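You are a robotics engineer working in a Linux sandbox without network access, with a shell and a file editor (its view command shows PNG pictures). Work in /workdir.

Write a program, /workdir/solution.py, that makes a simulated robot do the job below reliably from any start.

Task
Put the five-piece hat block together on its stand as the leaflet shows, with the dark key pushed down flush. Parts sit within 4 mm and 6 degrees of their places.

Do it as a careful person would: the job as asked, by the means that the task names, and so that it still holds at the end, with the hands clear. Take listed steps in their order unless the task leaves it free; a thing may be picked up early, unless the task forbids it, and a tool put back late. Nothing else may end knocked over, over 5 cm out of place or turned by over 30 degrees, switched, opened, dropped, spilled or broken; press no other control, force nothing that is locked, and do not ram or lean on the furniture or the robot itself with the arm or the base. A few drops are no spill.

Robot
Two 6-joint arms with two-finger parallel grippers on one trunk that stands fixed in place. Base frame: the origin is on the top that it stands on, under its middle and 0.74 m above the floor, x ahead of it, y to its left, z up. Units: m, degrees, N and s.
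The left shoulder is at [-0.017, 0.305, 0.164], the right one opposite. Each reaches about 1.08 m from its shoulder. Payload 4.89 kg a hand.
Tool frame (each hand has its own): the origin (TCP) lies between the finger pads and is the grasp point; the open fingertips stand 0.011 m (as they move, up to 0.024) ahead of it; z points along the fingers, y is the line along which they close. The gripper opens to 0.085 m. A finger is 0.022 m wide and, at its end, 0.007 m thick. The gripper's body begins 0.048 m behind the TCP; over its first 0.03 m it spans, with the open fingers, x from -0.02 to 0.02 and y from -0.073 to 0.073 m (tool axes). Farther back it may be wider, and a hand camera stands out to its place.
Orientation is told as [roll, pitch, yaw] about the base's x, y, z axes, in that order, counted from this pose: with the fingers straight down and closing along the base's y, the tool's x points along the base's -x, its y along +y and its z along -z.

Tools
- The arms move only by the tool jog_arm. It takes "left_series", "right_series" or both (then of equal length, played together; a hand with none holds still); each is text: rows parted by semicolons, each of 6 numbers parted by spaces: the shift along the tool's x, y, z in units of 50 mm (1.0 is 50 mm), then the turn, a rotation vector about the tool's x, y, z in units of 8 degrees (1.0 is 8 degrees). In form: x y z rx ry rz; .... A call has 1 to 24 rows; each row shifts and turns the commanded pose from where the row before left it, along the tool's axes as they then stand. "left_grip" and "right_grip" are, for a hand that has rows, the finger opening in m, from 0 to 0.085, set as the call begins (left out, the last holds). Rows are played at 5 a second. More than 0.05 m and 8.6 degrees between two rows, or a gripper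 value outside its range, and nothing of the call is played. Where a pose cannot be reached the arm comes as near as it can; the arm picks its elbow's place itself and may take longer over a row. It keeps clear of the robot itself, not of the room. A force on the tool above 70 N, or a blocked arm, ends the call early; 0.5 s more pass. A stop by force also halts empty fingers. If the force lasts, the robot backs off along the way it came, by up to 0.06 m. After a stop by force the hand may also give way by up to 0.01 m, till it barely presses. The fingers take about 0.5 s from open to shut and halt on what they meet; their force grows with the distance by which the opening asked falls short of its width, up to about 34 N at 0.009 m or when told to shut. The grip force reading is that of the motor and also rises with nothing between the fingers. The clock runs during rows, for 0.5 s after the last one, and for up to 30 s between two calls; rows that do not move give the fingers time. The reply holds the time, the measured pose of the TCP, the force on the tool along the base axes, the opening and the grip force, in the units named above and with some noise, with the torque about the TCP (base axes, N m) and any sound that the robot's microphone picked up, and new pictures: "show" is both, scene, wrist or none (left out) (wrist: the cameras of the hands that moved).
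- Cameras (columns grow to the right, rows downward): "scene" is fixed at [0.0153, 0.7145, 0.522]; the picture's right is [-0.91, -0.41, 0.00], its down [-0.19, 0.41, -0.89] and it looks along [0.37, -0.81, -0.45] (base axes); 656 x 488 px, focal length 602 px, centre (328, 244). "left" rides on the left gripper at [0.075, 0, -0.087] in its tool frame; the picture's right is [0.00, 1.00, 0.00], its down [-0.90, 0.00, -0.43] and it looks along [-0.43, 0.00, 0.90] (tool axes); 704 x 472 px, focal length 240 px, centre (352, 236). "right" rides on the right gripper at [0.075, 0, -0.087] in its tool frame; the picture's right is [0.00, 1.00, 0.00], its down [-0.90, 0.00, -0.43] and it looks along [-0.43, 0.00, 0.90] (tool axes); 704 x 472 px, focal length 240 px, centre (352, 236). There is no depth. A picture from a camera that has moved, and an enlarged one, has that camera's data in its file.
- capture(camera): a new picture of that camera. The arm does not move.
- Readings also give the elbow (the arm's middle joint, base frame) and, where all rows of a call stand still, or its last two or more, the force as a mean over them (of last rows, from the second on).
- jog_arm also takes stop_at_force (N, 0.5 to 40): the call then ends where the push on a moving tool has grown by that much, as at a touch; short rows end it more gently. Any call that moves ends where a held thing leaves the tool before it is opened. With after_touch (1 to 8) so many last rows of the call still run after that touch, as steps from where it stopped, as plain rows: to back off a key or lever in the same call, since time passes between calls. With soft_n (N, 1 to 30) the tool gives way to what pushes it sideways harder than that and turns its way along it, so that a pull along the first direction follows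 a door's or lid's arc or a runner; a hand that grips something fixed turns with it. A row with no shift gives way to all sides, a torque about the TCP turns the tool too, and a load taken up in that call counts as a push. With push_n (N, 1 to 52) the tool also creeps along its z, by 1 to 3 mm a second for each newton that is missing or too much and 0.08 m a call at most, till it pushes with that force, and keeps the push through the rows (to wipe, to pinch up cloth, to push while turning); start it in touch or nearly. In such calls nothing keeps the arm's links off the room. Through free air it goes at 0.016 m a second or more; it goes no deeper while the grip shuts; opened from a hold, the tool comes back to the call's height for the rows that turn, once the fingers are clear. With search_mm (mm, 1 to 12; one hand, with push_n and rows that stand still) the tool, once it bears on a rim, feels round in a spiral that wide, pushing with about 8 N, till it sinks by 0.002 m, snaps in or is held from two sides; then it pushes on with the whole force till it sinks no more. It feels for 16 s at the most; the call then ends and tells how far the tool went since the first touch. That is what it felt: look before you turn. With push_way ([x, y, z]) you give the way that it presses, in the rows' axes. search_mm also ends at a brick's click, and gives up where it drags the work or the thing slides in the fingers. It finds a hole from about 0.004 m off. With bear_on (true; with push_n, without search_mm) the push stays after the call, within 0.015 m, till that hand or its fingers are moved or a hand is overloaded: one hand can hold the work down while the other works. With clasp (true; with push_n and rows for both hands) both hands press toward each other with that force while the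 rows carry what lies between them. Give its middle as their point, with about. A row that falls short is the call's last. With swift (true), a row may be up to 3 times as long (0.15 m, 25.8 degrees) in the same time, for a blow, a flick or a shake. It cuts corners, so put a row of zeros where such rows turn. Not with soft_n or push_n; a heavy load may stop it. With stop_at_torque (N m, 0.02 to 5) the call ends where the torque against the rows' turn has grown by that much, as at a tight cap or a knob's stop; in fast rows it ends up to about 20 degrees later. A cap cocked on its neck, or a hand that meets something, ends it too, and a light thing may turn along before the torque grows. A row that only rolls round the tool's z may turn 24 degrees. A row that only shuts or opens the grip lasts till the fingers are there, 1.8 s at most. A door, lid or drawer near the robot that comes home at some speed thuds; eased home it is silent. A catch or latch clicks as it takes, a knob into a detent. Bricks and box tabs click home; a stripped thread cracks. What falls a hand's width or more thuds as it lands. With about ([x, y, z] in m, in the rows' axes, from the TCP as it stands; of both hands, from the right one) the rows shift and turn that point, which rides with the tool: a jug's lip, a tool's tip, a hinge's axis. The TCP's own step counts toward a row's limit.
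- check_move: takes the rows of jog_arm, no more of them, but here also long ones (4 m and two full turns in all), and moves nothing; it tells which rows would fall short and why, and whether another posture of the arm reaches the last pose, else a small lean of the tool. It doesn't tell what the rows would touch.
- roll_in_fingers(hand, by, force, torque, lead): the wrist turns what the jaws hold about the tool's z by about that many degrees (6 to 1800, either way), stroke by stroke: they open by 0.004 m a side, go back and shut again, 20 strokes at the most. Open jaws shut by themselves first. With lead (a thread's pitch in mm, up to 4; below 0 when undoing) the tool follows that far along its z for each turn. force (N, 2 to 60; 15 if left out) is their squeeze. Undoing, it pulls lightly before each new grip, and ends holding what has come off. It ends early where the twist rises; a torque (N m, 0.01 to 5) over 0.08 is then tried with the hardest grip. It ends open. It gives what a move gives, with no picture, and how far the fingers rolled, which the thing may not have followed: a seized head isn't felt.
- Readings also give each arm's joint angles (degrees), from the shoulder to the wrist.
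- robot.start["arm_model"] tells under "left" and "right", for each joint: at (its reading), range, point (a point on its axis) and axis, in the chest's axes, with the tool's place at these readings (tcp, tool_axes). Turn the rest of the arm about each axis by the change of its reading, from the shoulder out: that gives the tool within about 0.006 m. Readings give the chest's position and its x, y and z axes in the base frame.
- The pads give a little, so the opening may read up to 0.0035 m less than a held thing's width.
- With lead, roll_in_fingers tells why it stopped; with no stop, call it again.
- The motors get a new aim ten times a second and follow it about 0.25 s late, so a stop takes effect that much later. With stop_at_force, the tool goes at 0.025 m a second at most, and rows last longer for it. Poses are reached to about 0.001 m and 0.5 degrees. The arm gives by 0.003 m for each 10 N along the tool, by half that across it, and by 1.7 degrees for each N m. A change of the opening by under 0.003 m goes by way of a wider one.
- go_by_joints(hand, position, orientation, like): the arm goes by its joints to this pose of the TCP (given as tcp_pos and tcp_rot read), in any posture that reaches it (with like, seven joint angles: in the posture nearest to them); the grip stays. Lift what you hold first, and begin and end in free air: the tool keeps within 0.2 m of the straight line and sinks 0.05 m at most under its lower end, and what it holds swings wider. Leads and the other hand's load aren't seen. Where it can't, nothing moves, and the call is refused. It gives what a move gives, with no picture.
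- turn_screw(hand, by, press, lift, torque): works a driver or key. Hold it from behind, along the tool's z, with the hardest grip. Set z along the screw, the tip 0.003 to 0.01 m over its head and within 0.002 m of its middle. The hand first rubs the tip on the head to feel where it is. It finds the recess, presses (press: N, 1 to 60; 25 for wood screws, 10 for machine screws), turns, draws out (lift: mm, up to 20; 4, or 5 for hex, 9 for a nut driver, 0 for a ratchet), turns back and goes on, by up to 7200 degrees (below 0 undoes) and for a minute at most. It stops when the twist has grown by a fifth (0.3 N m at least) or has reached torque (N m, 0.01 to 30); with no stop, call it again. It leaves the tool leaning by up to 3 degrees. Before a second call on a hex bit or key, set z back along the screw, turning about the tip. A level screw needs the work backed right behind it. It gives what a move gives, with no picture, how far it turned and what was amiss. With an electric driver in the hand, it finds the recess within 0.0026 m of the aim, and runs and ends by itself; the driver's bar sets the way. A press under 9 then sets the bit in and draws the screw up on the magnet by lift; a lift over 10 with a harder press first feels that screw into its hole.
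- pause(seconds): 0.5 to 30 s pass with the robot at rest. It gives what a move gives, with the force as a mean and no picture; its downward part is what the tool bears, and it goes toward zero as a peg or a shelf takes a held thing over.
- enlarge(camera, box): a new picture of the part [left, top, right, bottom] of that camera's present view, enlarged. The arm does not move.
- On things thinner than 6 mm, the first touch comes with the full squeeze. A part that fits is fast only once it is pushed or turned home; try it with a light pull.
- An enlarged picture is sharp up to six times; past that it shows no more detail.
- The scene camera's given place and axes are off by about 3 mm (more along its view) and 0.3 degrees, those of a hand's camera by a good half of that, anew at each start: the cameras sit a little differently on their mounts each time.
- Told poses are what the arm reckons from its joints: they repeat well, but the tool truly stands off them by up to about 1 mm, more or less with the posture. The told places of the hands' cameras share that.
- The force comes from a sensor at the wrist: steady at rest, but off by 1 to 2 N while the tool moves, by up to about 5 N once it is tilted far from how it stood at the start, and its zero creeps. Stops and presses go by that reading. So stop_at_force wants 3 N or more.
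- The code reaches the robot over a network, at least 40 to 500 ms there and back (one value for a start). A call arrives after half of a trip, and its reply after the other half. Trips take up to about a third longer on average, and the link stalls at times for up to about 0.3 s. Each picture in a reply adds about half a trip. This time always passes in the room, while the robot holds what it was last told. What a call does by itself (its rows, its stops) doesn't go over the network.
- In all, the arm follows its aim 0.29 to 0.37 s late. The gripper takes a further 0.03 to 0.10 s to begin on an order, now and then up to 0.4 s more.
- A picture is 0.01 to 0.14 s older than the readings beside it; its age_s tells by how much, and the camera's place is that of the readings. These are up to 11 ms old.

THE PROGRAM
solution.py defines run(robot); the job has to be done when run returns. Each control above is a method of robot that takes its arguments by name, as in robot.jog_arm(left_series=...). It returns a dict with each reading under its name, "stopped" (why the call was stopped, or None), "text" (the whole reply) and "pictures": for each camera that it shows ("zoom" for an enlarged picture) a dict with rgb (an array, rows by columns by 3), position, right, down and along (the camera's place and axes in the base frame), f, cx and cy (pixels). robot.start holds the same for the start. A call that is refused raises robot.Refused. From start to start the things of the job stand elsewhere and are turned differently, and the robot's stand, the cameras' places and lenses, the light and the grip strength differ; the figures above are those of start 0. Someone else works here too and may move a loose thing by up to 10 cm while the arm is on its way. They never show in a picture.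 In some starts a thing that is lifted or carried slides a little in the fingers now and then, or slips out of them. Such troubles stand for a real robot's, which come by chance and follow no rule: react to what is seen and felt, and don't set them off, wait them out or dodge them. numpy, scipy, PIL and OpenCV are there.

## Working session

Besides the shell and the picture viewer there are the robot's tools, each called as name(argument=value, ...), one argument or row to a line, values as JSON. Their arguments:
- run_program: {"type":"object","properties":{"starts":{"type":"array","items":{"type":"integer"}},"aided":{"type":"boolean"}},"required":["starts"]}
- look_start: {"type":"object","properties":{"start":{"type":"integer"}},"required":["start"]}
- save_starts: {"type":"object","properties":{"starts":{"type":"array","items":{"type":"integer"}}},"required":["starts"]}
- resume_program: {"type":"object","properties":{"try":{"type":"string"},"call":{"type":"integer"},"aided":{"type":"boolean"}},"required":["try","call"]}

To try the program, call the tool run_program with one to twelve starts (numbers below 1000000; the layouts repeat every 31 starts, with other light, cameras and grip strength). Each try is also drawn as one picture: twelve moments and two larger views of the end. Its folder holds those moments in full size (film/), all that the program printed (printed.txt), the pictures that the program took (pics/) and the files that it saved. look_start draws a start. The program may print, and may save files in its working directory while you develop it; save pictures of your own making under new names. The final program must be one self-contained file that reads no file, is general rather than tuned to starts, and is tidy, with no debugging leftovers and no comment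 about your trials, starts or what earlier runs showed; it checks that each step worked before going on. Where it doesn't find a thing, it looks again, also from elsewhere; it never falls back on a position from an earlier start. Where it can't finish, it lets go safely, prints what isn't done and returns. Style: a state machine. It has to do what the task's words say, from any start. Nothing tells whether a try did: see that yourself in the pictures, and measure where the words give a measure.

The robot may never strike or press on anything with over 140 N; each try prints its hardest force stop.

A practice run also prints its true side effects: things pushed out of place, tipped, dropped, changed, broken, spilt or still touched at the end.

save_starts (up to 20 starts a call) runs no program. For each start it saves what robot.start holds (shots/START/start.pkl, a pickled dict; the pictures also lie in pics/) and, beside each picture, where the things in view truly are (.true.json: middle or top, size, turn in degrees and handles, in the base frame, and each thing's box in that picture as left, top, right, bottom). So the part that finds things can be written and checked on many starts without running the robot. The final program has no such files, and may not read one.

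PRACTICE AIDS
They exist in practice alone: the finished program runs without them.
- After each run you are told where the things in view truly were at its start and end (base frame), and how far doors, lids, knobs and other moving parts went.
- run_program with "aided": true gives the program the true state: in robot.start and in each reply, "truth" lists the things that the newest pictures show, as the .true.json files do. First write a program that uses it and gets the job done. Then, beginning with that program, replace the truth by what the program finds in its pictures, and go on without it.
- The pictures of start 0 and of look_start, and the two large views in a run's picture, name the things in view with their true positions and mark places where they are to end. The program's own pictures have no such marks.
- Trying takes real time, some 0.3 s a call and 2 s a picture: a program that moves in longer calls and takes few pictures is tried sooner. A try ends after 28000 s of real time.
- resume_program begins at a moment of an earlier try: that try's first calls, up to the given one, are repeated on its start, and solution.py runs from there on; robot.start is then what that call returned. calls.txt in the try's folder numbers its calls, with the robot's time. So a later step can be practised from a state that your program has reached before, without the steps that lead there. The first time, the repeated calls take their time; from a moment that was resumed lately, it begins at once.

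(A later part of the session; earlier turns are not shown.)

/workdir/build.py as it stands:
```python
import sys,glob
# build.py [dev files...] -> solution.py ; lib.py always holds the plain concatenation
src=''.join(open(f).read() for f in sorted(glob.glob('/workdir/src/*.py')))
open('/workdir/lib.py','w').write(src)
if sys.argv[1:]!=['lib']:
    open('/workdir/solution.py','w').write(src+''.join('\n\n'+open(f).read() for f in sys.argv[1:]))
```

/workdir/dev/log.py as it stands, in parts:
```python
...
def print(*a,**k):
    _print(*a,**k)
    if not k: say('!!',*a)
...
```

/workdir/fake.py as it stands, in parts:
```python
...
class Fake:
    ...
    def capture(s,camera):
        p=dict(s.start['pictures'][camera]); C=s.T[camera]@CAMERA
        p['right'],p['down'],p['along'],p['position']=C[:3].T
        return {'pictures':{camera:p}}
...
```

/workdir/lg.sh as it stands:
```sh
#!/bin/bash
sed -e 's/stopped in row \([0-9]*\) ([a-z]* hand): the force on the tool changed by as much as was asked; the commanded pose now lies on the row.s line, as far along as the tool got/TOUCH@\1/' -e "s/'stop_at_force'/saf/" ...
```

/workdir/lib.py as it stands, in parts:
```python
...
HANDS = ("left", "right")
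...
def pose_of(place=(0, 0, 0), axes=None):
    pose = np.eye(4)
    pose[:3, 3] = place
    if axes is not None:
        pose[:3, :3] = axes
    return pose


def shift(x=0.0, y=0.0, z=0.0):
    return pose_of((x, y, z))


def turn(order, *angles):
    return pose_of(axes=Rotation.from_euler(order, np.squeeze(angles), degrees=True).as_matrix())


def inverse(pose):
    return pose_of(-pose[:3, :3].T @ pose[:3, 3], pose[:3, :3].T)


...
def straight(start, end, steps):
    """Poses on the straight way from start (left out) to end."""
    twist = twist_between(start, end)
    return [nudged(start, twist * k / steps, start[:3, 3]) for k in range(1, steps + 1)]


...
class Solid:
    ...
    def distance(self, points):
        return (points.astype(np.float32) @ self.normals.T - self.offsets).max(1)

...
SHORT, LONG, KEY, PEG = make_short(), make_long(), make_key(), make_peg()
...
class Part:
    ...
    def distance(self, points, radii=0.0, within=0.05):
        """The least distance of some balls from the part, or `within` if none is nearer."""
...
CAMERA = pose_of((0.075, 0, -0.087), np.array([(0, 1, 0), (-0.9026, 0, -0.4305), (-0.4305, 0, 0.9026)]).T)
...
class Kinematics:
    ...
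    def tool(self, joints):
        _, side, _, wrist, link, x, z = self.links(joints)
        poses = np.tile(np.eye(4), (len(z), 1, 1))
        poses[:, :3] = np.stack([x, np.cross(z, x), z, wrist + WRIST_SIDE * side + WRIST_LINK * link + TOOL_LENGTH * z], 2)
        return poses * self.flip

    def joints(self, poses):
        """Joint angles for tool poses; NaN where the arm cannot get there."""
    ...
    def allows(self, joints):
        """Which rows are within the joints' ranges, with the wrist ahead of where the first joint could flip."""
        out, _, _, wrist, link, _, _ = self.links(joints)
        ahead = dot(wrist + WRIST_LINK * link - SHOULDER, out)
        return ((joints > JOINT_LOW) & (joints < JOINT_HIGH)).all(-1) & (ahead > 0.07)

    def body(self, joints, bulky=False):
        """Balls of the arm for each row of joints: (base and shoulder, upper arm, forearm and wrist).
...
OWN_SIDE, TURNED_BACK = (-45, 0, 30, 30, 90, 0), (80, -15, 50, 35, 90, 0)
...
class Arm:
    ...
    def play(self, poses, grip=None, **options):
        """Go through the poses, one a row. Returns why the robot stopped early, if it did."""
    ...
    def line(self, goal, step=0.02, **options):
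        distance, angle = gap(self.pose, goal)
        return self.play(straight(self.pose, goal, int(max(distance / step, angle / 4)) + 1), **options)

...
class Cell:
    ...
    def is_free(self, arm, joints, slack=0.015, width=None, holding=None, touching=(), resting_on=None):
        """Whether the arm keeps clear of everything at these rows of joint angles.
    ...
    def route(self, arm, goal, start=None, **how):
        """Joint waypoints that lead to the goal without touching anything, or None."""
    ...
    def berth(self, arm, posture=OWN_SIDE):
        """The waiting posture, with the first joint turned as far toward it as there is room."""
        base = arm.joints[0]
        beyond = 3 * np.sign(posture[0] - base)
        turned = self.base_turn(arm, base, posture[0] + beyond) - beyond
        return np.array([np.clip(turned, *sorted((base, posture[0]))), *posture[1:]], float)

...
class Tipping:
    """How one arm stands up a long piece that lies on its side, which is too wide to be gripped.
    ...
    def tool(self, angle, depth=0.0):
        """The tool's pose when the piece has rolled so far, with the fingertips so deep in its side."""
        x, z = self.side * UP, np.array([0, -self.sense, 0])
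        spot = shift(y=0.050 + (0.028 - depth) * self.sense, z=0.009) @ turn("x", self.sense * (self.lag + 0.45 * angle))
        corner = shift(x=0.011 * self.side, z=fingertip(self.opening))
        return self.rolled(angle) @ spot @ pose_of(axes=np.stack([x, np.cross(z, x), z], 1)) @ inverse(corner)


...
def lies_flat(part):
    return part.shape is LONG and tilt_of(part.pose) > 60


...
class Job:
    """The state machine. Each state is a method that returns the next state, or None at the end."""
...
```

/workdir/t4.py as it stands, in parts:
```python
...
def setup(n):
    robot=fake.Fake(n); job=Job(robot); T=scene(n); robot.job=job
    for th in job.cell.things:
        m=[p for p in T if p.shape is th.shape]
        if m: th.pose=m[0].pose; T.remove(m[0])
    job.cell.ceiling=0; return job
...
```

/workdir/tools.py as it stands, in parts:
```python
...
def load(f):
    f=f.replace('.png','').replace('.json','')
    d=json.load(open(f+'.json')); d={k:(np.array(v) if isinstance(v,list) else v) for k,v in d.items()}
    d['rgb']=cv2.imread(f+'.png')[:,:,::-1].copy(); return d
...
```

```bash
cd /workdir && ./lg.sh 018_start6 | cut -c1-250 | awk '/tip_up/{c++} c>0' | head -120; ./lg.sh 018_start6 | grep -n -E '^==|!!|TIP' | cut -c1-100 | tail -100 | tr '\n' ';'
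```

```text
== tip_up real 940s cpu 62s
 play right 9 {saf: 6} -> None tcp [ 346. -362.5 87.9] miss [-0.4 -0.2 -0. ] F [0.8 0.3 0. ] w 0.0363
 play right 7 {saf: 4} -> None tcp [ 347. -362.4 73.8] miss [ 0.7 0. -0.1] F [ 0.7 0.6 -0.2] w 0.0363
!! Setback: the fingers did not find the long piece's side
 at call 349
== recover real 944s cpu 62s
 play right 3 {} grip 0.048 -> None tcp [ 347. -362.4 73.8] miss [0. 0. 0.] F [ 0.8 0.6 -0.1] w 0.0483
 play right 3 {} grip 0.085 -> None tcp [ 347.3 -368.5 143.5] miss [0. 0. 0.] F [0.9 0.4 0. ] w 0.085
== review real 949s cpu 62s
!! The long piece is not where it was.
 confirm#38 False lea0.82/5.5 sta0.49/18.8 lon0.63/16.0 lon0.10/14.9 pie0.77/19.0 col0.76/9.2 col0.49/18.8 sho0.67/16.6 sho0.61/16.5 key0.55/18.0 peg0.39/6.5
== find real 976s cpu 63s
 search long piece 4 (280.7 -343.2 -21.9|88.8 -0.4 -0.9) [ 279. -397. 30.] m0.50 1.0s
 at call 381
== choose real 1005s cpu 65s
== prepare real 1005s cpu 65s
 fit#39 [71, 72, 73]
 long p q0.68/2.16 (280.2 -342.4 -22.2|89.8 0.0 -1.0) d [-0.2 -0.1 -1.2] [ 1. 0.4 -0.1]
 confirm#40 True lon0.61/6.7 pie0.80/4.2
== approach real 1033s cpu 66s
 play right 3 {} grip 0.036 -> None tcp [ 229. -331.1 176.7] miss [0. 0. 0.] F [-0.9 1.6 1.3] w 0.036
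 fit#41 [75]
 long p q0.56/0.73 (279.5 -342.4 -22.3|89.7 0.1 -1.0) d [-0.6 0. -0.1] [-0. 0.1 0. ]
 at call 404
TIP right 1 5 [[0.99986, 0.00201, -0.01687, 0.2795], [-0.01688, 0.00466, -0.99985, -0.3424], [-0.00193, 0.99999, 0.0047, -0.02231], [0.0, 0.0, 0.0, 1.0]]
== tip_up real 1045s cpu 66s
 play right 9 {saf: 6} -> None tcp [ 280. -341.8 87.4] miss [ 0.3 0.1 -0.3] F [ 0.7 -0.2 0.4] w 0.036
 play right 7 {saf: 4} -> TOUCH@7 tcp [ 280.6 -342.5 79.6] miss [ 0.9 -0.5 5.9] F [1.1 0.3 0.8] w 0.036
== find real 1064s cpu 66s
 search long piece 4 (280.8 -339.0 -22.6|89.0 0.2 -0.3) [ 281. -393. 29.] m0.47 1.3s
 at call 426
== choose real 1099s cpu 68s
== prepare real 1099s cpu 69s
 fit#42 [80, 81, 82]
 long p q0.65/1.86 (280.2 -338.7 -22.4|89.9 -0.1 -0.3) d [-0.9 -0.5 -0.6] [ 0.9 -0.2 -0. ]
 confirm#43 True lon0.57/4.8 pie0.76/6.1
== approach real 1131s cpu 69s
 play right 3 {} grip 0.036 -> None tcp [ 282.5 -339.1 160.2] miss [0. 0. 0.] F [-0.3 1.2 0.9] w 0.036
 fit#44 [84]
 long p q0.57/0.73 (279.5 -339.7 -22.5|89.8 0.0 -0.3) d [-0.5 -1. -0. ] [-0.1 0.1 0. ]
 at call 447
TIP right 1 5 [[0.99998, 0.00019, -0.00564, 0.27952], [-0.00564, 0.00402, -0.99998, -0.33973], [-0.00016, 0.99999, 0.00402, -0.02252], [0.0, 0.0, 0.0, 1.0]]
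== tip_up real 1143s cpu 70s
 play right 9 {saf: 6} -> None tcp [ 279.5 -339.2 87.6] miss [-0. 0.1 0.1] F [0.2 0.4 0.4] w 0.036
 play right 8 {saf: 4} -> TOUCH@7 tcp [ 280. -339.5 79.5] miss [ 0.5 -0.1 6. ] F [ 0.3 -0.3 0.8] w 0.036
== find real 1161s cpu 70s
 search long piece 4 (280.1 -326.9 -23.2|88.7 -0.1 -0.2) [ 280. -381. 29.] m0.44 1.1s
 at call 467
== choose real 1191s cpu 72s
== prepare real 1191s cpu 72s
 fit#45 [89, 90, 91]
 long p q0.60/2.22 (279.7 -327.2 -22.7|89.4 -0.3 0.1) d [-0.3 -1. -0.2] [ 0.7 -0.2 0.3]
 confirm#46 True lon0.68/5.6 pie0.67/3.9
== approach real 1218s cpu 73s
 play right 3 {} grip 0.036 -> None tcp [ 374.1 -348.3 149.6] miss [ 0. 0. -0.1] F [ 1.1 -0.1 0.1] w 0.036
 fit#47 [93]
 long p q0.57/0.73 (279.2 -326.6 -22.6|89.6 -0.3 0.1) d [-0.6 0.4 -0. ] [ 0.2 -0. -0.1]
 at call 488
TIP right 1 5 [[0.99998, -0.00565, 0.00123, 0.27916], [0.00127, 0.00701, -0.99997, -0.3266], [0.00564, 0.99996, 0.00701, -0.0226], [0.0, 0.0, 0.0, 1.0]]
== tip_up real 1227s cpu 73s
 play right 9 {saf: 6} -> None tcp [ 278.2 -326. 88.1] miss [-0.3 -0.1 0.7] F [0.6 0.9 0.3] w 0.036
 play right 8 {saf: 4} -> TOUCH@7 tcp [ 278.8 -325.4 79.6] miss [0.2 0.6 6.2] F [0.4 0.2 0.5] w 0.036
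== find real 1245s cpu 73s
 search long piece 4 (279.8 -325.4 -22.0|89.1 0.4 -0.1) [ 280. -380. 30.] m0.42 1.3s
 search long piece 3 (280.3 -326.9 -23.3|89.0 -0.3 -0.0) [ 280. -381. 29.] m0.44 1.1s
 at call 519
== choose real 1299s cpu 77s
== prepare real 1299s cpu 77s
 fit#48 [101, 102, 103]
 long p q0.63/1.79 (279.5 -325.6 -22.1|89.6 -0.1 0.1) d [-0.4 0.8 0.8] [0.6 0.2 0.2]
 confirm#49 True lon0.63/4.4 pie0.51/3.9
== approach real 1325s cpu 78s
 play right 3 {} grip 0.036 -> None tcp [ 277. -510.3 102.2] miss [0. 0. 0.] F [-0.1 1. -3.4] w 0.036
 fit#50 [105]
 long p q0.57/0.74 (279.4 -326.0 -22.2|89.7 -0.1 0.1) d [-0.2 -0.5 -0.2] [ 0.1 0. -0.1]
 at call 540
TIP right 1 5 [[1.0, -0.00183, 0.00133, 0.27936], [0.00134, 0.00586, -0.99998, -0.32602], [0.00182, 0.99998, 0.00586, -0.02217], [0.0, 0.0, 0.0, 1.0]]
== tip_up real 1337s cpu 79s
 play right 9 {saf: 6} -> None tcp [ 279.6 -325.1 88.5] miss [0.4 0.3 0.7] F [ 0.8 0.6 -0.1] w 0.036
 play right 8 {saf: 4} -> TOUCH@7 tcp [ 279. -325. 79.7] miss [-0.2 0.5 5.9] F [0.4 0.2 0.9] w 0.036
== find real 1356s cpu 79s
 search long piece 4 (279.2 -326.6 -24.1|88.6 0.2 0.1) [ 279. -380. 28.] m0.44 1.8s
 at call 559
== choose real 1380s cpu 82s
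== prepare real 1380s cpu 82s
 fit#51 [110, 111, 112]
 long p q0.69/1.92 (279.8 -325.8 -22.2|89.8 -0.3 0.1) d [ 0.2 -0.3 0.7] [ 1.2 -0.5 -0.1]
 confirm#52 True lon0.66/4.8 pie0.56/3.3 sho0.28/2.1
== approach real 1412s cpu 83s
 play right 3 {} grip 0.036 -> None tcp [ 303.9 -455.8 184.2] miss [0. 0. 0.] F [-0.5 1. -3.4] w 0.036
 fit#53 [114]
 long p q0.57/0.73 (279.4 -325.9 -22.4|89.7 -0.3 0.1) d [-0.4 0. -0.1] [-0.1 0. 0. ]
 at call 580
TIP right 1 5 [[0.99999, -0.00452, 0.00123, 0.27937], [0.00126, 0.00536, -0.99998, -0.32588], [0.00452, 0.99998, 0.00536, -0.02242], [0.0, 0.0, 0.0, 1.0]]
== tip_up real 1422s cpu 83s
 play right 9 {saf: 6} -> None tcp [ 278.9 -324.9 87.6] miss [0. 0.4 0. ] F [1. 0.1 0. ] w 0.036
 play right 8 {saf: 4} -> TOUCH@7 tcp [ 279.1 -325.2 79.5] miss [0.2 0.2 5.9] F [1.1 0.2 0.8] w 0.036
== find real 1441s cpu 83s
 search long piece 4 (279.8 -325.5 -23.4|88.7 0.2 0.0) [ 280. -379. 29.] m0.42 1.2s
 search long piece 3 (280.6 -326.0 -23.8|88.4 -0.4 -0.1) [ 280. -380. 29.] m0.44 1.2s
 at call 609
== choose real 1490s cpu 88s
== prepare real 1490s cpu 88s
 fit#54 [122, 123, 124]
 long p q0.67/1.74 (279.7 -325.3 -22.2|89.2 -0.4 0.1) d [-0.8 0. 0.8] [ 0.8 -0.1 0.2]
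 confirm#55 True lon0.64/4.9 pie0.64/4.9 sho0.45/2.8 key0.39/3.8
== approach real 1511s cpu 89s
 play right 3 {} grip 0.036 -> None tcp [ 273.6 -403.9 181.2] miss [ 0. 0. -0.1] F [ 0.8 0. -1.5] w 0.036
 fit#56 [126]
 long p q0.57/0.74 (279.4 -325.6 -22.2|89.5 -0.3 0.0) d [-0.3 -0.6 -0.2] [ 0.3 0.1 -0.1]
 at call 630
TIP right 1 5 [[0.99998, -0.00598, 0.00082, 0.27936], [0.00087, 0.00811, -0.99997, -0.32558], [0.00598, 0.99995, 0.00811, -0.02216], [0.0, 0.0, 0.0, 1.0]]
== tip_up real 1519s cpu 89s
 play right 9 {saf: 6} -> None tcp [ 278.3 -324.5 87.9] miss [-0.4 0.2 0.1] F [-0.4 0.6 0.3] w 0.036
 play right 8 {saf: 4} -> TOUCH@7 tcp [ 279.1 -325.4 79.4] miss [ 0.3 -0.5 5.6] F [0.1 0.5 1. ] w 0.036
== find real 1534s cpu 89s
 search long piece 4 (280.4 -325.3 -23.4|88.7 -0.2 -0.2) [ 280. -379. 29.] m0.42 1.2s
 search long piece 3 (280.5 -324.8 -22.5|89.3 0.2 -0.1) [ 281. -379. 29.] m0.40 1.3s
 at call 660
== choose real 1590s cpu 94s
295:== prepare real 1299s cpu 77s;299:== approach real 1325s cpu 78s;304:TIP right 1 5 [[1.0, -0.00183, 0.00133, 0.27936], [0.00134, 0.00586, -0.99998, -0.32602], [0.001;305:== tip_up real 1337s cpu 79s;308:== find real 1356s cpu 79s;311:== choose real 1380s cpu 82s;312:== prepare real 1380s cpu 82s;316:== approach real 1412s cpu 83s;321:TIP right 1 5 [[0.99999, -0.00452, 0.00123, 0.27937], [0.00126, 0.00536, -0.99998, -0.32588], [0;322:== tip_up real 1422s cpu 83s;325:== find real 1441s cpu 83s;329:== choose real 1490s cpu 88s;330:== prepare real 1490s cpu 88s;334:== approach real 1511s cpu 89s;339:TIP right 1 5 [[0.99998, -0.00598, 0.00082, 0.27936], [0.00087, 0.00811, -0.99997, -0.32558], [0;340:== tip_up real 1519s cpu 89s;343:== find real 1534s cpu 89s;347:== choose real 1590s cpu 94s;348:== prepare real 1590s cpu 94s;352:== approach real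 1620s cpu 95s;357:TIP right 1 15 [[0.99998, -0.00697, 0.00096, 0.27943], [0.00101, 0.00825, -0.99997, -0.32521], [;358:== tip_up real 1629s cpu 95s;361:== find real 1650s cpu 95s;365:== choose real 1713s cpu 101s;366:== prepare real 1713s cpu 101s;370:== approach real 1752s cpu 102s;375:TIP right 1 5 [[0.99999, -0.00363, 0.00109, 0.27952], [0.00112, 0.00924, -0.99996, -0.32504], [0;376:== tip_up real 1768s cpu 102s;379:== find real 1788s cpu 102s;383:== choose real 1846s cpu 107s;384:== prepare real 1846s cpu 107s;388:== approach real 1879s cpu 108s;393:TIP right 1 15 [[0.99996, -0.00922, 0.00125, 0.27935], [0.00132, 0.00678, -0.99998, -0.32449], [;394:== tip_up real 1894s cpu 108s;397:== find real 1909s cpu 108s;401:== choose real 1958s cpu 113s;402:== prepare real 1958s cpu 113s;406:== approach real 1981s cpu 114s;411:TIP right 1 5 [[0.99994, -0.01073, 0.00011, 0.2794], [0.00017, 0.00601, -0.99998, -0.32442], [0.;412:== tip_up real 1991s cpu 114s;415:== find real 2007s cpu 114s;418:== choose real 2037s cpu 116s;419:== prepare real 2037s cpu 116s;423:== approach real 2063s cpu 117s;428:TIP right 1 5 [[1.0, 0.00109, 0.00049, 0.27967], [0.00049, 0.00544, -0.99999, -0.32399], [-0.001;429:== tip_up real 2072s cpu 117s;432:== find real 2088s cpu 117s;436:== choose real 2145s cpu 122s;437:== prepare real 2145s cpu 122s;441:== approach real 2178s cpu 123s;446:TIP right 1 15 [[0.99996, -0.00903, 0.00077, 0.2795], [0.00084, 0.00676, -0.99998, -0.32342], [0;447:== tip_up real 2193s cpu 123s;450:== find real 2212s cpu 123s;455:== choose real 2273s cpu 136s;456:== prepare real 2273s cpu 136s;458:== choose real 2279s cpu 137s;459:== prepare real 2279s cpu 137s;461:== choose real 2280s cpu 138s;462:== prepare real 2280s cpu 138s;464:== choose real 2281s cpu 139s;465:== prepare real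 2281s cpu 139s;467:== choose real 2282s cpu 140s;468:== prepare real 2282s cpu 141s;470:== choose real 2284s cpu 142s;471:== prepare real 2284s cpu 142s;473:== choose real 2285s cpu 143s;474:== prepare real 2285s cpu 143s;476:== choose real 2286s cpu 144s;477:== prepare real 2286s cpu 144s;479:== choose real 2287s cpu 145s;480:== prepare real 2287s cpu 145s;482:== choose real 2289s cpu 147s;483:== prepare real 2289s cpu 147s;485:== choose real 2290s cpu 148s;486:== prepare real 2290s cpu 148s;488:== choose real 2291s cpu 149s;489:== prepare real 2291s cpu 149s;491:== choose real 2292s cpu 150s;492:== prepare real 2292s cpu 150s;494:== choose real 2293s cpu 151s;495:== prepare real 2294s cpu 152s;497:== choose real 2295s cpu 153s;498:== prepare real 2295s cpu 153s;500:== choose real 2296s cpu 154s;501:== prepare real 2296s cpu 154s;503:== choose real 2297s cpu 155s;504:== prepare real 2297s cpu 155s;506:== choose real 2298s cpu 156s;507:== prepare real 2298s cpu 156s;509:== choose real 2300s cpu 158s;510:== prepare real 2300s cpu 158s;512:== choose real 2301s cpu 159s;513:== prepare real 2301s cpu 159s;515:== choose real 2302s cpu 160s;516:== prepare real 2302s cpu 160s;518:== choose real 2303s cpu 161s;519:== prepare real 2304s cpu 162s;521:== choose real 2305s cpu 163s;522:== finish real 2305s cpu 163s;523:!! Not done, still to be put in place: long piece, key.;
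```

View /workdir/runs/018_start6/film.png

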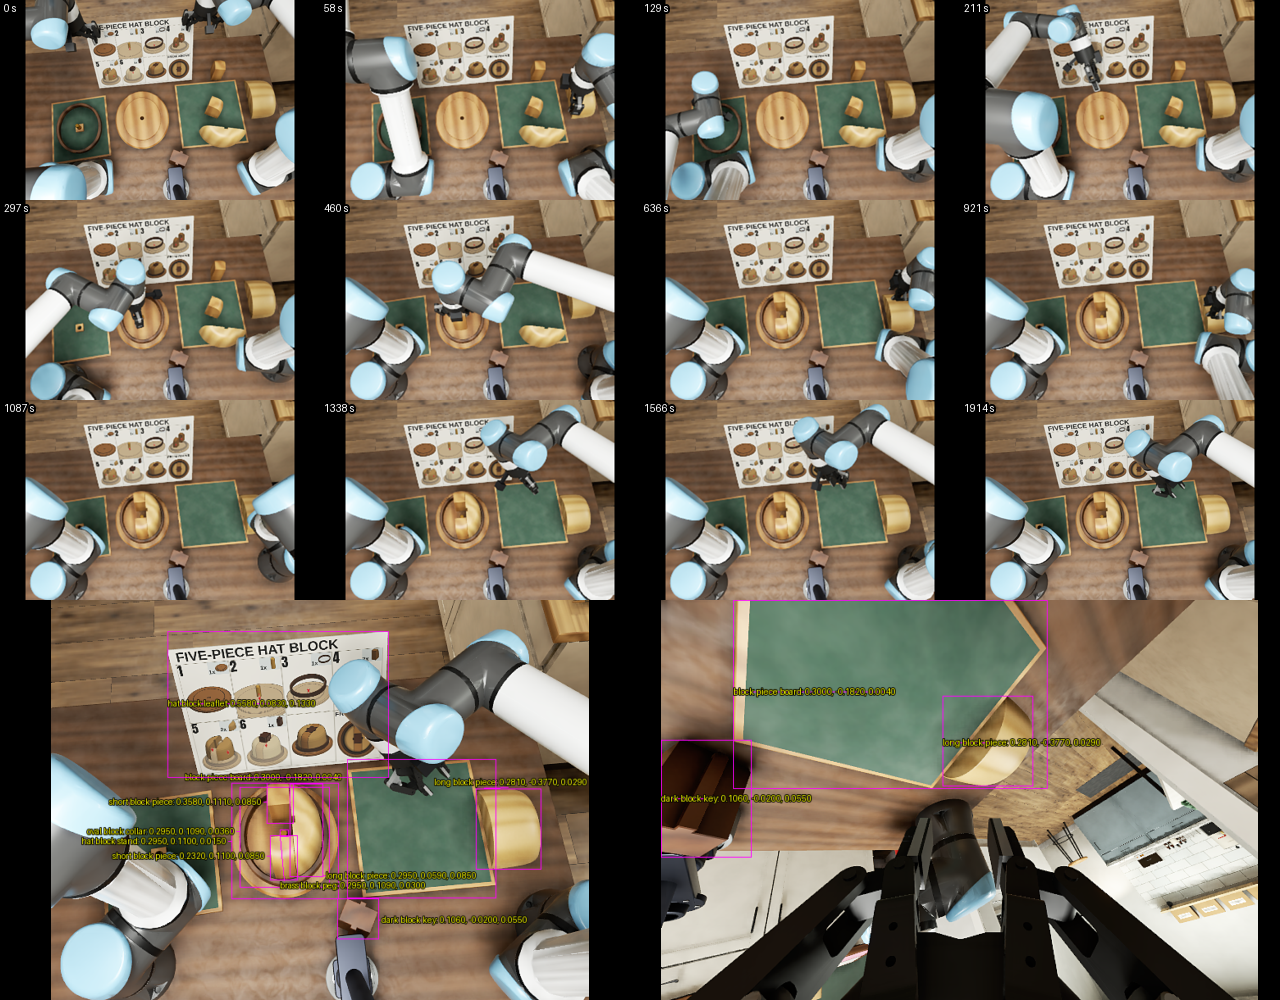

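```bash
cd /workdir && sed -n '440,468p' runs/018_start6/calls.txt | cut -c1-200; ls runs/018_start6 runs/018_start6/pics | head -30; cat > dev/probe.py <<'E'
def run(robot):
    robot.start["pictures"]={h:{"f":240} for h in HANDS}
    job=Job(robot); arm=job.cell.arms[1]
    part=Part(LONG,np.array([[0.99998, 0.00019, -0.00564, 0.27952], [-0.00564, 0.00402, -0.99998, -0.33973], [-0.00016, 0.99999, 0.00402, -0.02252], [0.0, 0.0, 0.0, 1.0]]))
    t=Tipping(arm,part,1,5)
    arm.line(t.tool(0, -0.008), step=0.006, stop_at_force=6)
    arm.line(t.tool(0, 0.006), step=0.002, stop_at_force=4)
    touch = (arm.pose - t.tool(0))[:3, 3] @ part.pose[:3, 1] * -t.sense
    print('touch',touch)
    for a in (0,3,6,10,15,20,30,40):
        goal=t.tool(a,touch+np.interp(a,(10,50),(0.006,0.002)))
        s=arm.play(straight(arm.pose,goal,3)+[goal]*2)
        r=robot.capture(camera='right')
        tr=[x for x in r.get('truth',[]) if 'long' in str(x)]
        print(a,s,'F',arm.force,'miss',((arm.pose-goal)[:3,3]*1000).round(1),'w',arm.width,str(tr)[:330])
E
python3 build.py dev/probe.py
```

```text
440 826.5 s enlarge
441 826.9 s capture
442 828.5 s jog_arm
443 830.2 s jog_arm
444 834.1 s jog_arm
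445 835.8 s jog_arm
446 836.9 s jog_arm
447 837.1 s enlarge
448 840.2 s jog_arm
449 842.3 s jog_arm
450 848.0 s jog_arm
451 852.0 s jog_arm
452 855.1 s jog_arm
453 856.9 s jog_arm
454 858.6 s jog_arm
455 861.1 s jog_arm
456 862.2 s jog_arm
457 862.3 s capture
458 865.9 s jog_arm
459 867.0 s jog_arm
460 867.1 s capture
461 873.1 s jog_arm
462 877.1 s jog_arm
463 878.1 s jog_arm
464 878.2 s capture
465 882.8 s jog_arm
466 883.8 s jog_arm
467 884.0 s capture
468 888.1 s jog_arm
runs/018_start6:
calls.txt
film
film.png
log.txt
pics
printed.txt
solution.py
views.pkl

runs/018_start6/pics:
000_left.json
000_left.png
000_right.json
000_right.png
000_scene.json
000_scene.png
004_left.json
004_left.png
008_right.json
008_right.png
012_right.json
012_right.png
015_left.json
015_left.png
021_left.json
021_left.png
026_right.json
026_right.png
031_left.json
```

resume_program(
  try="018_start6",
  call=447,
  aided=true,
)

```text
start 6: the program ran to its end; ended at 859 s after 18 calls; force stops 1, the hardest at 72 N; side effects: none; picture: runs/019_start6/film.png
truly, at the start (base frame, m): hat block stand middle [0.295, 0.11, 0.015], turned -90.0 degrees; oval block collar middle [0.281, 0.376, 0.02], turned -86.0 degrees; brass block peg middle [0.281, 0.376, 0.032], turned -86.0 degrees; long block piece middle [0.174, -0.206, 0.063], turned 168.0 degrees; short block piece middle [0.482, -0.239, 0.055], turned -98.0 degrees; long block piece middle [0.346, -0.416, 0.029], turned -175.0 degrees; short block piece middle [0.301, -0.196, 0.063], turned 152.0 degrees; dark block key middle [0.106, -0.02, 0.055], turned 151.0 degrees; hat block leaflet middle [0.558, 0.083, 0.133], turned -90.0 degrees; block piece board middle [0.3, -0.185, 0.004],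 turned -90.0 degrees; collar board middle [0.281, 0.376, 0.01], turned -86.0 degrees
truly, at the end (base frame, m): hat block stand middle [0.295, 0.11, 0.015], turned -90.0 degrees; oval block collar middle [0.295, 0.109, 0.036], turned -91.0 degrees; brass block peg middle [0.295, 0.109, 0.03], turned -174.0 degrees; long block piece middle [0.295, 0.059, 0.085], turned -90.0 degrees; short block piece middle [0.232, 0.11, 0.085], turned 90.0 degrees; long block piece middle [0.28, -0.386, 0.029], turned -121.0 degrees; short block piece middle [0.358, 0.111, 0.085], turned -89.0 degrees; dark block key middle [0.106, -0.02, 0.055], turned 151.0 degrees; block piece board middle [0.3, -0.185, 0.004], turned -90.0 degrees
': [0.295, 0.059, 0.085], 'size': [0.058, 0.18, 0.11], 'yaw': -90.0, 'tilt': 0, 'foot_top_z': [0.03, 0.14]}, {'name': 'long block piece', 'centre': [0.28, -0.393, 0.029], 'size': [0.058, 0.18, 0.11], 'yaw': 119.0, 'tilt': 90, 'foot_top_z': [0.0, 0.058]}]
6 None F [-3.5 -6.8 42. ] miss [ 0.7 -0.5  4.6] w 0.0399 [{'name': 'long block piece', 'centre': [0.295, 0.059, 0.085], 'size': [0.058, 0.18, 0.11], 'yaw': -90.0, 'tilt': 0, 'foot_top_z': [0.03, 0.14]}, {'name': 'long block piece', 'centre': [0.28, -0.391, 0.034], 'size': [0.058, 0.18, 0.11], 'yaw': 90.0, 'tilt': 85, 'foot_top_z': [0.0, 0.067]}]
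10 None F [-3.7 -3.1 54.6] miss [0.5 0.8 4.6] w 0.0417 [{'name': 'long block piece', 'centre': [0.295, 0.059, 0.085], 'size': [0.058, 0.18, 0.11], 'yaw': -90.0, 'tilt': 0, 'foot_top_z': [0.03, 0.14]}, {'name': 'long block piece', 'centre': [0.28, -0.388, 0.038], 'size': [0.058, 0.18, 0.11], 'yaw': 90.0, 'tilt': 80, 'foot_top_z': [0.0, 0.076]}]
15 None F [-4.9  5.4 65.5] miss [0.7 3.  3.5] w 0.0435 [{'name': 'long block piece', 'centre': [0.295, 0.059, 0.085], 'size': [0.058, 0.18, 0.11], 'yaw': -90.0, 'tilt': 0, 'foot_top_z': [0.03, 0.14]}, {'name': 'long block piece', 'centre': [0.281, -0.383, 0.044], 'size': [0.058, 0.18, 0.11], 'yaw': 90.0, 'tilt': 73, 'foot_top_z': [0.0, 0.088]}]
20 stopped in row 4 (right hand): the force on the tool passed its limit at 72 N (the readings are from after the stop); the commanded pose is now the measured one F [-2.3 -0.3 12.1] miss [ 0.9 -0.4  5.5] w 0.0345 [{'name': 'long block piece', 'centre': [0.295, 0.059, 0.085], 'size': [0.058, 0.18, 0.11], 'yaw': -90.0, 'tilt': 0, 'foot_top_z': [0.03, 0.14]}, {'name': 'long block piece', 'centre': [0.28, -0.388, 0.034], 'size': [0.058, 0.18, 0.11], 'yaw': 90.0, 'tilt': 85, 'foot_top_z': [0.0, 0.068]}]
30 None F [0.3 0.2 1.1] miss [-0.   0.7 -2.7] w 0.0357 [{'name': 'long block piece', 'centre': [0.295, 0.059, 0.085], 'size': [0.058, 0.18, 0.11], 'yaw': -90.0, 'tilt': 0, 'foot_top_z': [0.03, 0.14]}, {'name': 'long block piece', 'centre': [0.28, -0.386, 0.029], 'size': [0.058, 0.18, 0.11], 'yaw': -121.0, 'tilt': 90, 'foot_top_z': [0.0, 0.058]}]
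40 None F [ 0.  -0.1  1.2] miss [ 0.1 -0.2  0.6] w 0.0357 [{'name': 'long block piece', 'centre': [0.295, 0.059, 0.085], 'size': [0.058, 0.18, 0.11], 'yaw': -90.0, 'tilt': 0, 'foot_top_z': [0.03, 0.14]}, {'name': 'long block piece', 'centre': [0.28, -0.386, 0.029], 'size': [0.058, 0.18, 0.11], 'yaw': -121.0, 'tilt': 90, 'foot_top_z': [0.0, 0.058]}]
```

```bash
cd /workdir && cat > dev/probe.py <<'E'
def run(robot):
    robot.start["pictures"]={h:{"f":240} for h in HANDS}
    job=Job(robot); arm=job.cell.arms[1]
    part=Part(LONG,np.array([[0.99998, 0.00019, -0.00564, 0.27952], [-0.00564, 0.00402, -0.99998, -0.33973], [-0.00016, 0.99999, 0.00402, -0.02252], [0.0, 0.0, 0.0, 1.0]]))
    def tell(*a):
        r=robot.capture(camera='scene')
        tr=[(x['centre'],x['yaw'],x['tilt']) for x in r.get('truth',[]) if 'long' in str(x) and x['centre'][1]<-0.1]
        print(*a,'F',arm.force,'tcp',(arm.pose[:3,3]*1000).round(1),'w',arm.width,tr)
    t=Tipping(arm,part,1,5)
    over=shift(y=-0.025)
    arm.line(over@t.tool(0, -0.008), step=0.006, stop_at_force=6)
    arm.line(over@t.tool(0, 0.006), step=0.002, stop_at_force=4)
    tell('touch')
    s=arm.play([arm.pose]*5+straight(arm.pose,shift(y=-0.05)@arm.pose,15),push_n=15)
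    tell('drag',s)
    arm.line(shift(z=0.02)@arm.pose)
    tell('up')
    r=robot.capture(camera='scene')
    c=[x['centre'] for x in r['truth'] if 'long' in str(x) and x['centre'][1]<-0.1][0]
    part.pose=pose_of((np.array(c)-part.centre)*(1,1,0))@part.pose
    arm.line(t.tool(0, -0.008), step=0.006, stop_at_force=6)
    arm.line(t.tool(0, 0.006), step=0.002, stop_at_force=4)
    touch = (arm.pose - t.tool(0))[:3, 3] @ part.pose[:3, 1] * -t.sense
    tell('touch',touch)
    path=[t.tool(a,touch) for a in (0,0,0,0,*np.linspace(2,75,20))]
    s=arm.play(path,push_n=18)
    tell('roll',s,((arm.pose-path[-1])[:3,3]*1000).round(1))
    arm.line(arm.pose @ shift(z=-0.02), step=0.002)
    tell('back')
    arm.line(arm.pose @ shift(z=-0.07))
    tell('away')
E
python3 build.py dev/probe.py
```

```text
(no output)
```

resume_program(
  try="018_start6",
  call=447,
  aided=true,
)

```text
start 6: the program ran to its end; ended at 866 s after 17 calls; force stops 0; side effects: none; picture: runs/020_start6/film.png
truly, at the start (base frame, m): hat block stand middle [0.295, 0.11, 0.015], turned -90.0 degrees; oval block collar middle [0.281, 0.376, 0.02], turned -86.0 degrees; brass block peg middle [0.281, 0.376, 0.032], turned -86.0 degrees; long block piece middle [0.174, -0.206, 0.063], turned 168.0 degrees; short block piece middle [0.482, -0.239, 0.055], turned -98.0 degrees; long block piece middle [0.346, -0.416, 0.029], turned -175.0 degrees; short block piece middle [0.301, -0.196, 0.063], turned 152.0 degrees; dark block key middle [0.106, -0.02, 0.055], turned 151.0 degrees; hat block leaflet middle [0.558, 0.083, 0.133], turned -90.0 degrees; block piece board middle [0.3, -0.185, 0.004], turned -90.0 degrees; collar board middle [0.281, 0.376,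 0.01], turned -86.0 degrees
truly, at the end (base frame, m): hat block stand middle [0.295, 0.11, 0.015], turned -90.0 degrees; oval block collar middle [0.295, 0.109, 0.036], turned -91.0 degrees; brass block peg middle [0.295, 0.109, 0.03], turned -174.0 degrees; long block piece middle [0.295, 0.059, 0.085], turned -90.0 degrees; short block piece middle [0.232, 0.11, 0.085], turned 90.0 degrees; long block piece middle [0.282, -0.341, 0.06], turned 90.0 degrees; short block piece middle [0.358, 0.111, 0.085], turned -89.0 degrees; dark block key middle [0.106, -0.02, 0.055], turned 151.0 degrees; block piece board middle [0.3, -0.183, 0.004], turned -90.0 degrees; hat block leaflet middle [0.558, 0.083, 0.133], turned -90.0 degrees
touch F [ 0.5 -0.1  1.1] tcp [ 279.7 -364.5   79.1] w 0.036 [([0.28, -0.393, 0.029], -152.0, 90)]
drag None F [ 0.6  5.4 14.4] tcp [ 280.4 -412.9   76.5] w 0.0369 [([0.282, -0.406, 0.029], -97.0, 90)]
up F [ 1.2  0.4 -0.1] tcp [ 279.4 -413.4   91.8] w 0.036 [([0.282, -0.406, 0.029], -132.0, 90)]
touch -0.00022611944789803625 F [0.4 0.6 1.1] tcp [ 282.2 -351.2   79.7] w 0.036 [([0.282, -0.406, 0.029], -175.0, 90)]
roll None [ 0.7 -3.4 -2. ] F [-7.  -7.  38.9] tcp [ 283.4 -279.9   32.6] w 0.0381 [([0.282, -0.342, 0.06], 90.0, 14)]
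back F [-0.1  0.4  2.3] tcp [ 283.1 -273.8   32.9] w 0.036 [([0.282, -0.341, 0.06], 90.0, 13)]
away F [0.1 0.5 1.6] tcp [ 283.3 -232.3   88.7] w 0.036 [([0.282, -0.341, 0.06], 90.0, 14)]
```

```bash
cd /workdir && ls runs/018_start6/pics | tail -6; tail -5 runs/018_start6/calls.txt; ./lg.sh 018_start6 | sed -n '445,460p' | cut -c1-200; cat t4.py; cat > t8.py <<'E'
from t4 import *
import glob
f=sorted(glob.glob('runs/018_start6/pics/*.json'))[-1]; print(f); p=json.load(open(f)); print(p)
E
python3 t8.py
```

```text
988_zoom.json
988_zoom.png
989_right.json
989_right.png
996_zoom.json
996_zoom.png
959 1877.6 s jog_arm
960 1878.7 s jog_arm
961 1878.8 s capture
962 1885.8 s jog_arm
963 1914.3 s jog_arm
 at call 935
TIP right 1 15 [[0.99996, -0.00903, 0.00077, 0.2795], [0.00084, 0.00676, -0.99998, -0.32342], [0.00903, 0.99994, 0.00677, -0.0224], [0.0, 0.0, 0.0, 1.0]]
== tip_up real 2193s cpu 123s
 play right 9 {saf: 6} -> None tcp [ 278.8 -326.6 88.6] miss [ 0.3 0.4 -0.2] F [ 0.3 0.8 -0.6] w 0.036
 play right 7 {saf: 4} -> TOUCH@6 tcp [ 278.8 -327.6 81. ] miss [ 0.2 -0.5 6.2] F [0. 0.5 0.2] w 0.036
== find real 2212s cpu 123s
 search long piece 2 (280.2 -324.5 -24.1|88.4 0.8 0.0) [ 281. -378. 28.] m0.35 0.6s
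 search long piece 2 (280.2 -324.5 -24.1|88.4 0.8 0.0) [ 281. -378. 28.] m0.35 0.6s
 search long piece 6 (280.3 -324.8 -23.6|88.5 0.2 -0.3) [ 280. -378. 29.] m0.44 2.6s
 at call 961
== choose real 2273s cpu 136s
== prepare real 2273s cpu 136s
 at call 962
== choose real 2279s cpu 137s
== prepare real 2279s cpu 137s
 at call 962
from t2 import *
np.set_printoptions(precision=0,suppress=True,linewidth=170)
s=pickle.load(open('shots/0/start.pkl','rb')); am=s['arm_model']['left']
print([j['range'] for j in (am['joints'] if 'joints' in am else am.values()) if isinstance(j,dict)] )
import lib
lib.JOINT_LOW[5]=-179; lib.JOINT_HIGH[5]=179
def setup(n):
    robot=fake.Fake(n); job=Job(robot); T=scene(n); robot.job=job
    for th in job.cell.things:
        m=[p for p in T if p.shape is th.shape]
        if m: th.pose=m[0].pose; T.remove(m[0])
    job.cell.ceiling=0; return job
def rep(job,part,base,top=8):
    cell=job.cell; arm,idle=cell.arms; rows=[]
    with idle.supposed_at(cell.berth(idle,base)):
        print('idle',idle.joints)
        other=idle.balls(True); seen=set()
        for o in transfers(arm,part,free_spots(cell,part,np.eye(4))):
            if id(o.grasp) in seen: continue
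            seen.add(id(o.grasp)); q=arm.model.joints(o.pick); hand=carried_balls(o.pick,hand_balls(min(.085,o.thickness+.014)))[0]
            vis=np.vstack([b[0] for b in arm.model.body(q)[1:]]); bulk=np.vstack([b[0] for b in arm.model.body(q,True)])
            g=np.array([ball_gap(vis,MAST),ball_gap(bulk,other),ball_gap(hand,other),ball_gap(hand,MAST),min(t.distance(hand[:,:3],hand[:,3]) for t in job.known if t is not part),min(t.distance(bulk[:,:3],bulk[:,3]) for t in job.known)])*1000
            rows.append((-g.min(),g,q[0],steepness(o.pick),o.thickness,inverse(o.grasp)[:3,3]*1000))
    for r in sorted(rows,key=lambda r:r[0])[:top]: print('mast,other,hand-other,hand-mast,hand-thing,link-thing',*r[1:3],'%.0f'%r[3],*r[4:])
if __name__=='__main__':
    job=setup(0); rep(job,min((p for p in job.parts if p.shape is LONG),key=lambda p:p.centre[1]),80)
    job=setup(4); rep(job,job.parts[-1],-30,4); rep(job,min((p for p in job.parts if p.shape is SHORT),key=lambda p:p.centre[1]),-30,4)
[]
runs/018_start6/pics/996_zoom.json
{'position': [0.2786, -0.4205, 0.2059], 'right': [-1.0, -0.0023, -0.0055], 'down': [-0.0053, 0.7663, 0.6424], 'along': [0.0027, 0.6424, -0.7663], 'f': 519.6, 'cx': 354.2, 'cy': 511.0, 'age_s': 0.046}
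```

```bash
cd /workdir && ls -t runs/018_start6/pics/*.json | head -0; ls runs/018_start6/pics/*.json | sed 's/.*\///' | sort -n | tail -4; cat > t8.py <<'E'
from t4 import *
import glob
f=sorted(glob.glob('runs/018_start6/pics/*_right.json'),key=lambda f:int(f.split('/')[-1].split('_')[0]))[-1]; p=json.load(open(f)); print(f,p)
cam=pose_of(p['position'],Rotation.from_matrix(np.array([p['right'],p['down'],p['along']]).T).as_matrix())
job=setup(6); cell=job.cell; arm=cell.arms[1]
tool=cam@inverse(CAMERA); q=arm.model.joints(tool)[0]; print(q,tool[:3,3]*1000)
L=[p for p in job.parts if lies_flat(p)][0]; L.pose=pose_of((.2803,-.3248,-.0236))@turn('xyz',88.5,0.2,-0.3)
for p in job.parts:
    if p is not L and p.shape in (SHORT,LONG): p.pose=None
left=cell.arms[0]; left.joints=np.array(OWN_SIDE,float); left.pose=left.model.tool(left.joints)[0]
arm.joints=q; arm.pose=tool; arm.width=.036
print(cell.is_free(arm,q),cell.is_free(arm,q,slack=.002),cell.route(arm,cell.berth(arm),slack=.002),cell.berth(arm))
bulk=np.vstack([b[0] for b in arm.model.body(q,True)])
print([(t.shape.name,round(1000*t.distance(bulk[:,:3],bulk[:,3]))) for t in job.known])
print(arm.model.allows(q[None]))
E
python3 t8.py
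```

```text
1014_left.json
1017_left.json
1020_left.json
1023_left.json
[]
runs/018_start6/pics/1011_right.json {'position': [0.3935, -0.092, 0.2714], 'right': [0.5954, -0.736, 0.3224], 'down': [-0.6117, -0.1551, 0.7757], 'along': [-0.5209, -0.659, -0.5426], 'f': 240.0, 'cx': 352.0, 'cy': 236.0, 'age_s': 0.044}
[  35.    1.  105.   76.  108. -174.] [ 317. -170.  235.]
True True [array([  35.,    1.,  105.,   76.,  108., -174.]), array([-45.,   0.,  30.,  30.,  90.,   0.])] [-45.   0.  30.  30.  90.   0.]
[('leaflet', 50), ('stand', 50), ('long piece', 50), ('piece board', 50), ('collar board', 50), ('collar', 50), ('key', 50), ('peg', 50)]
[ True]
```

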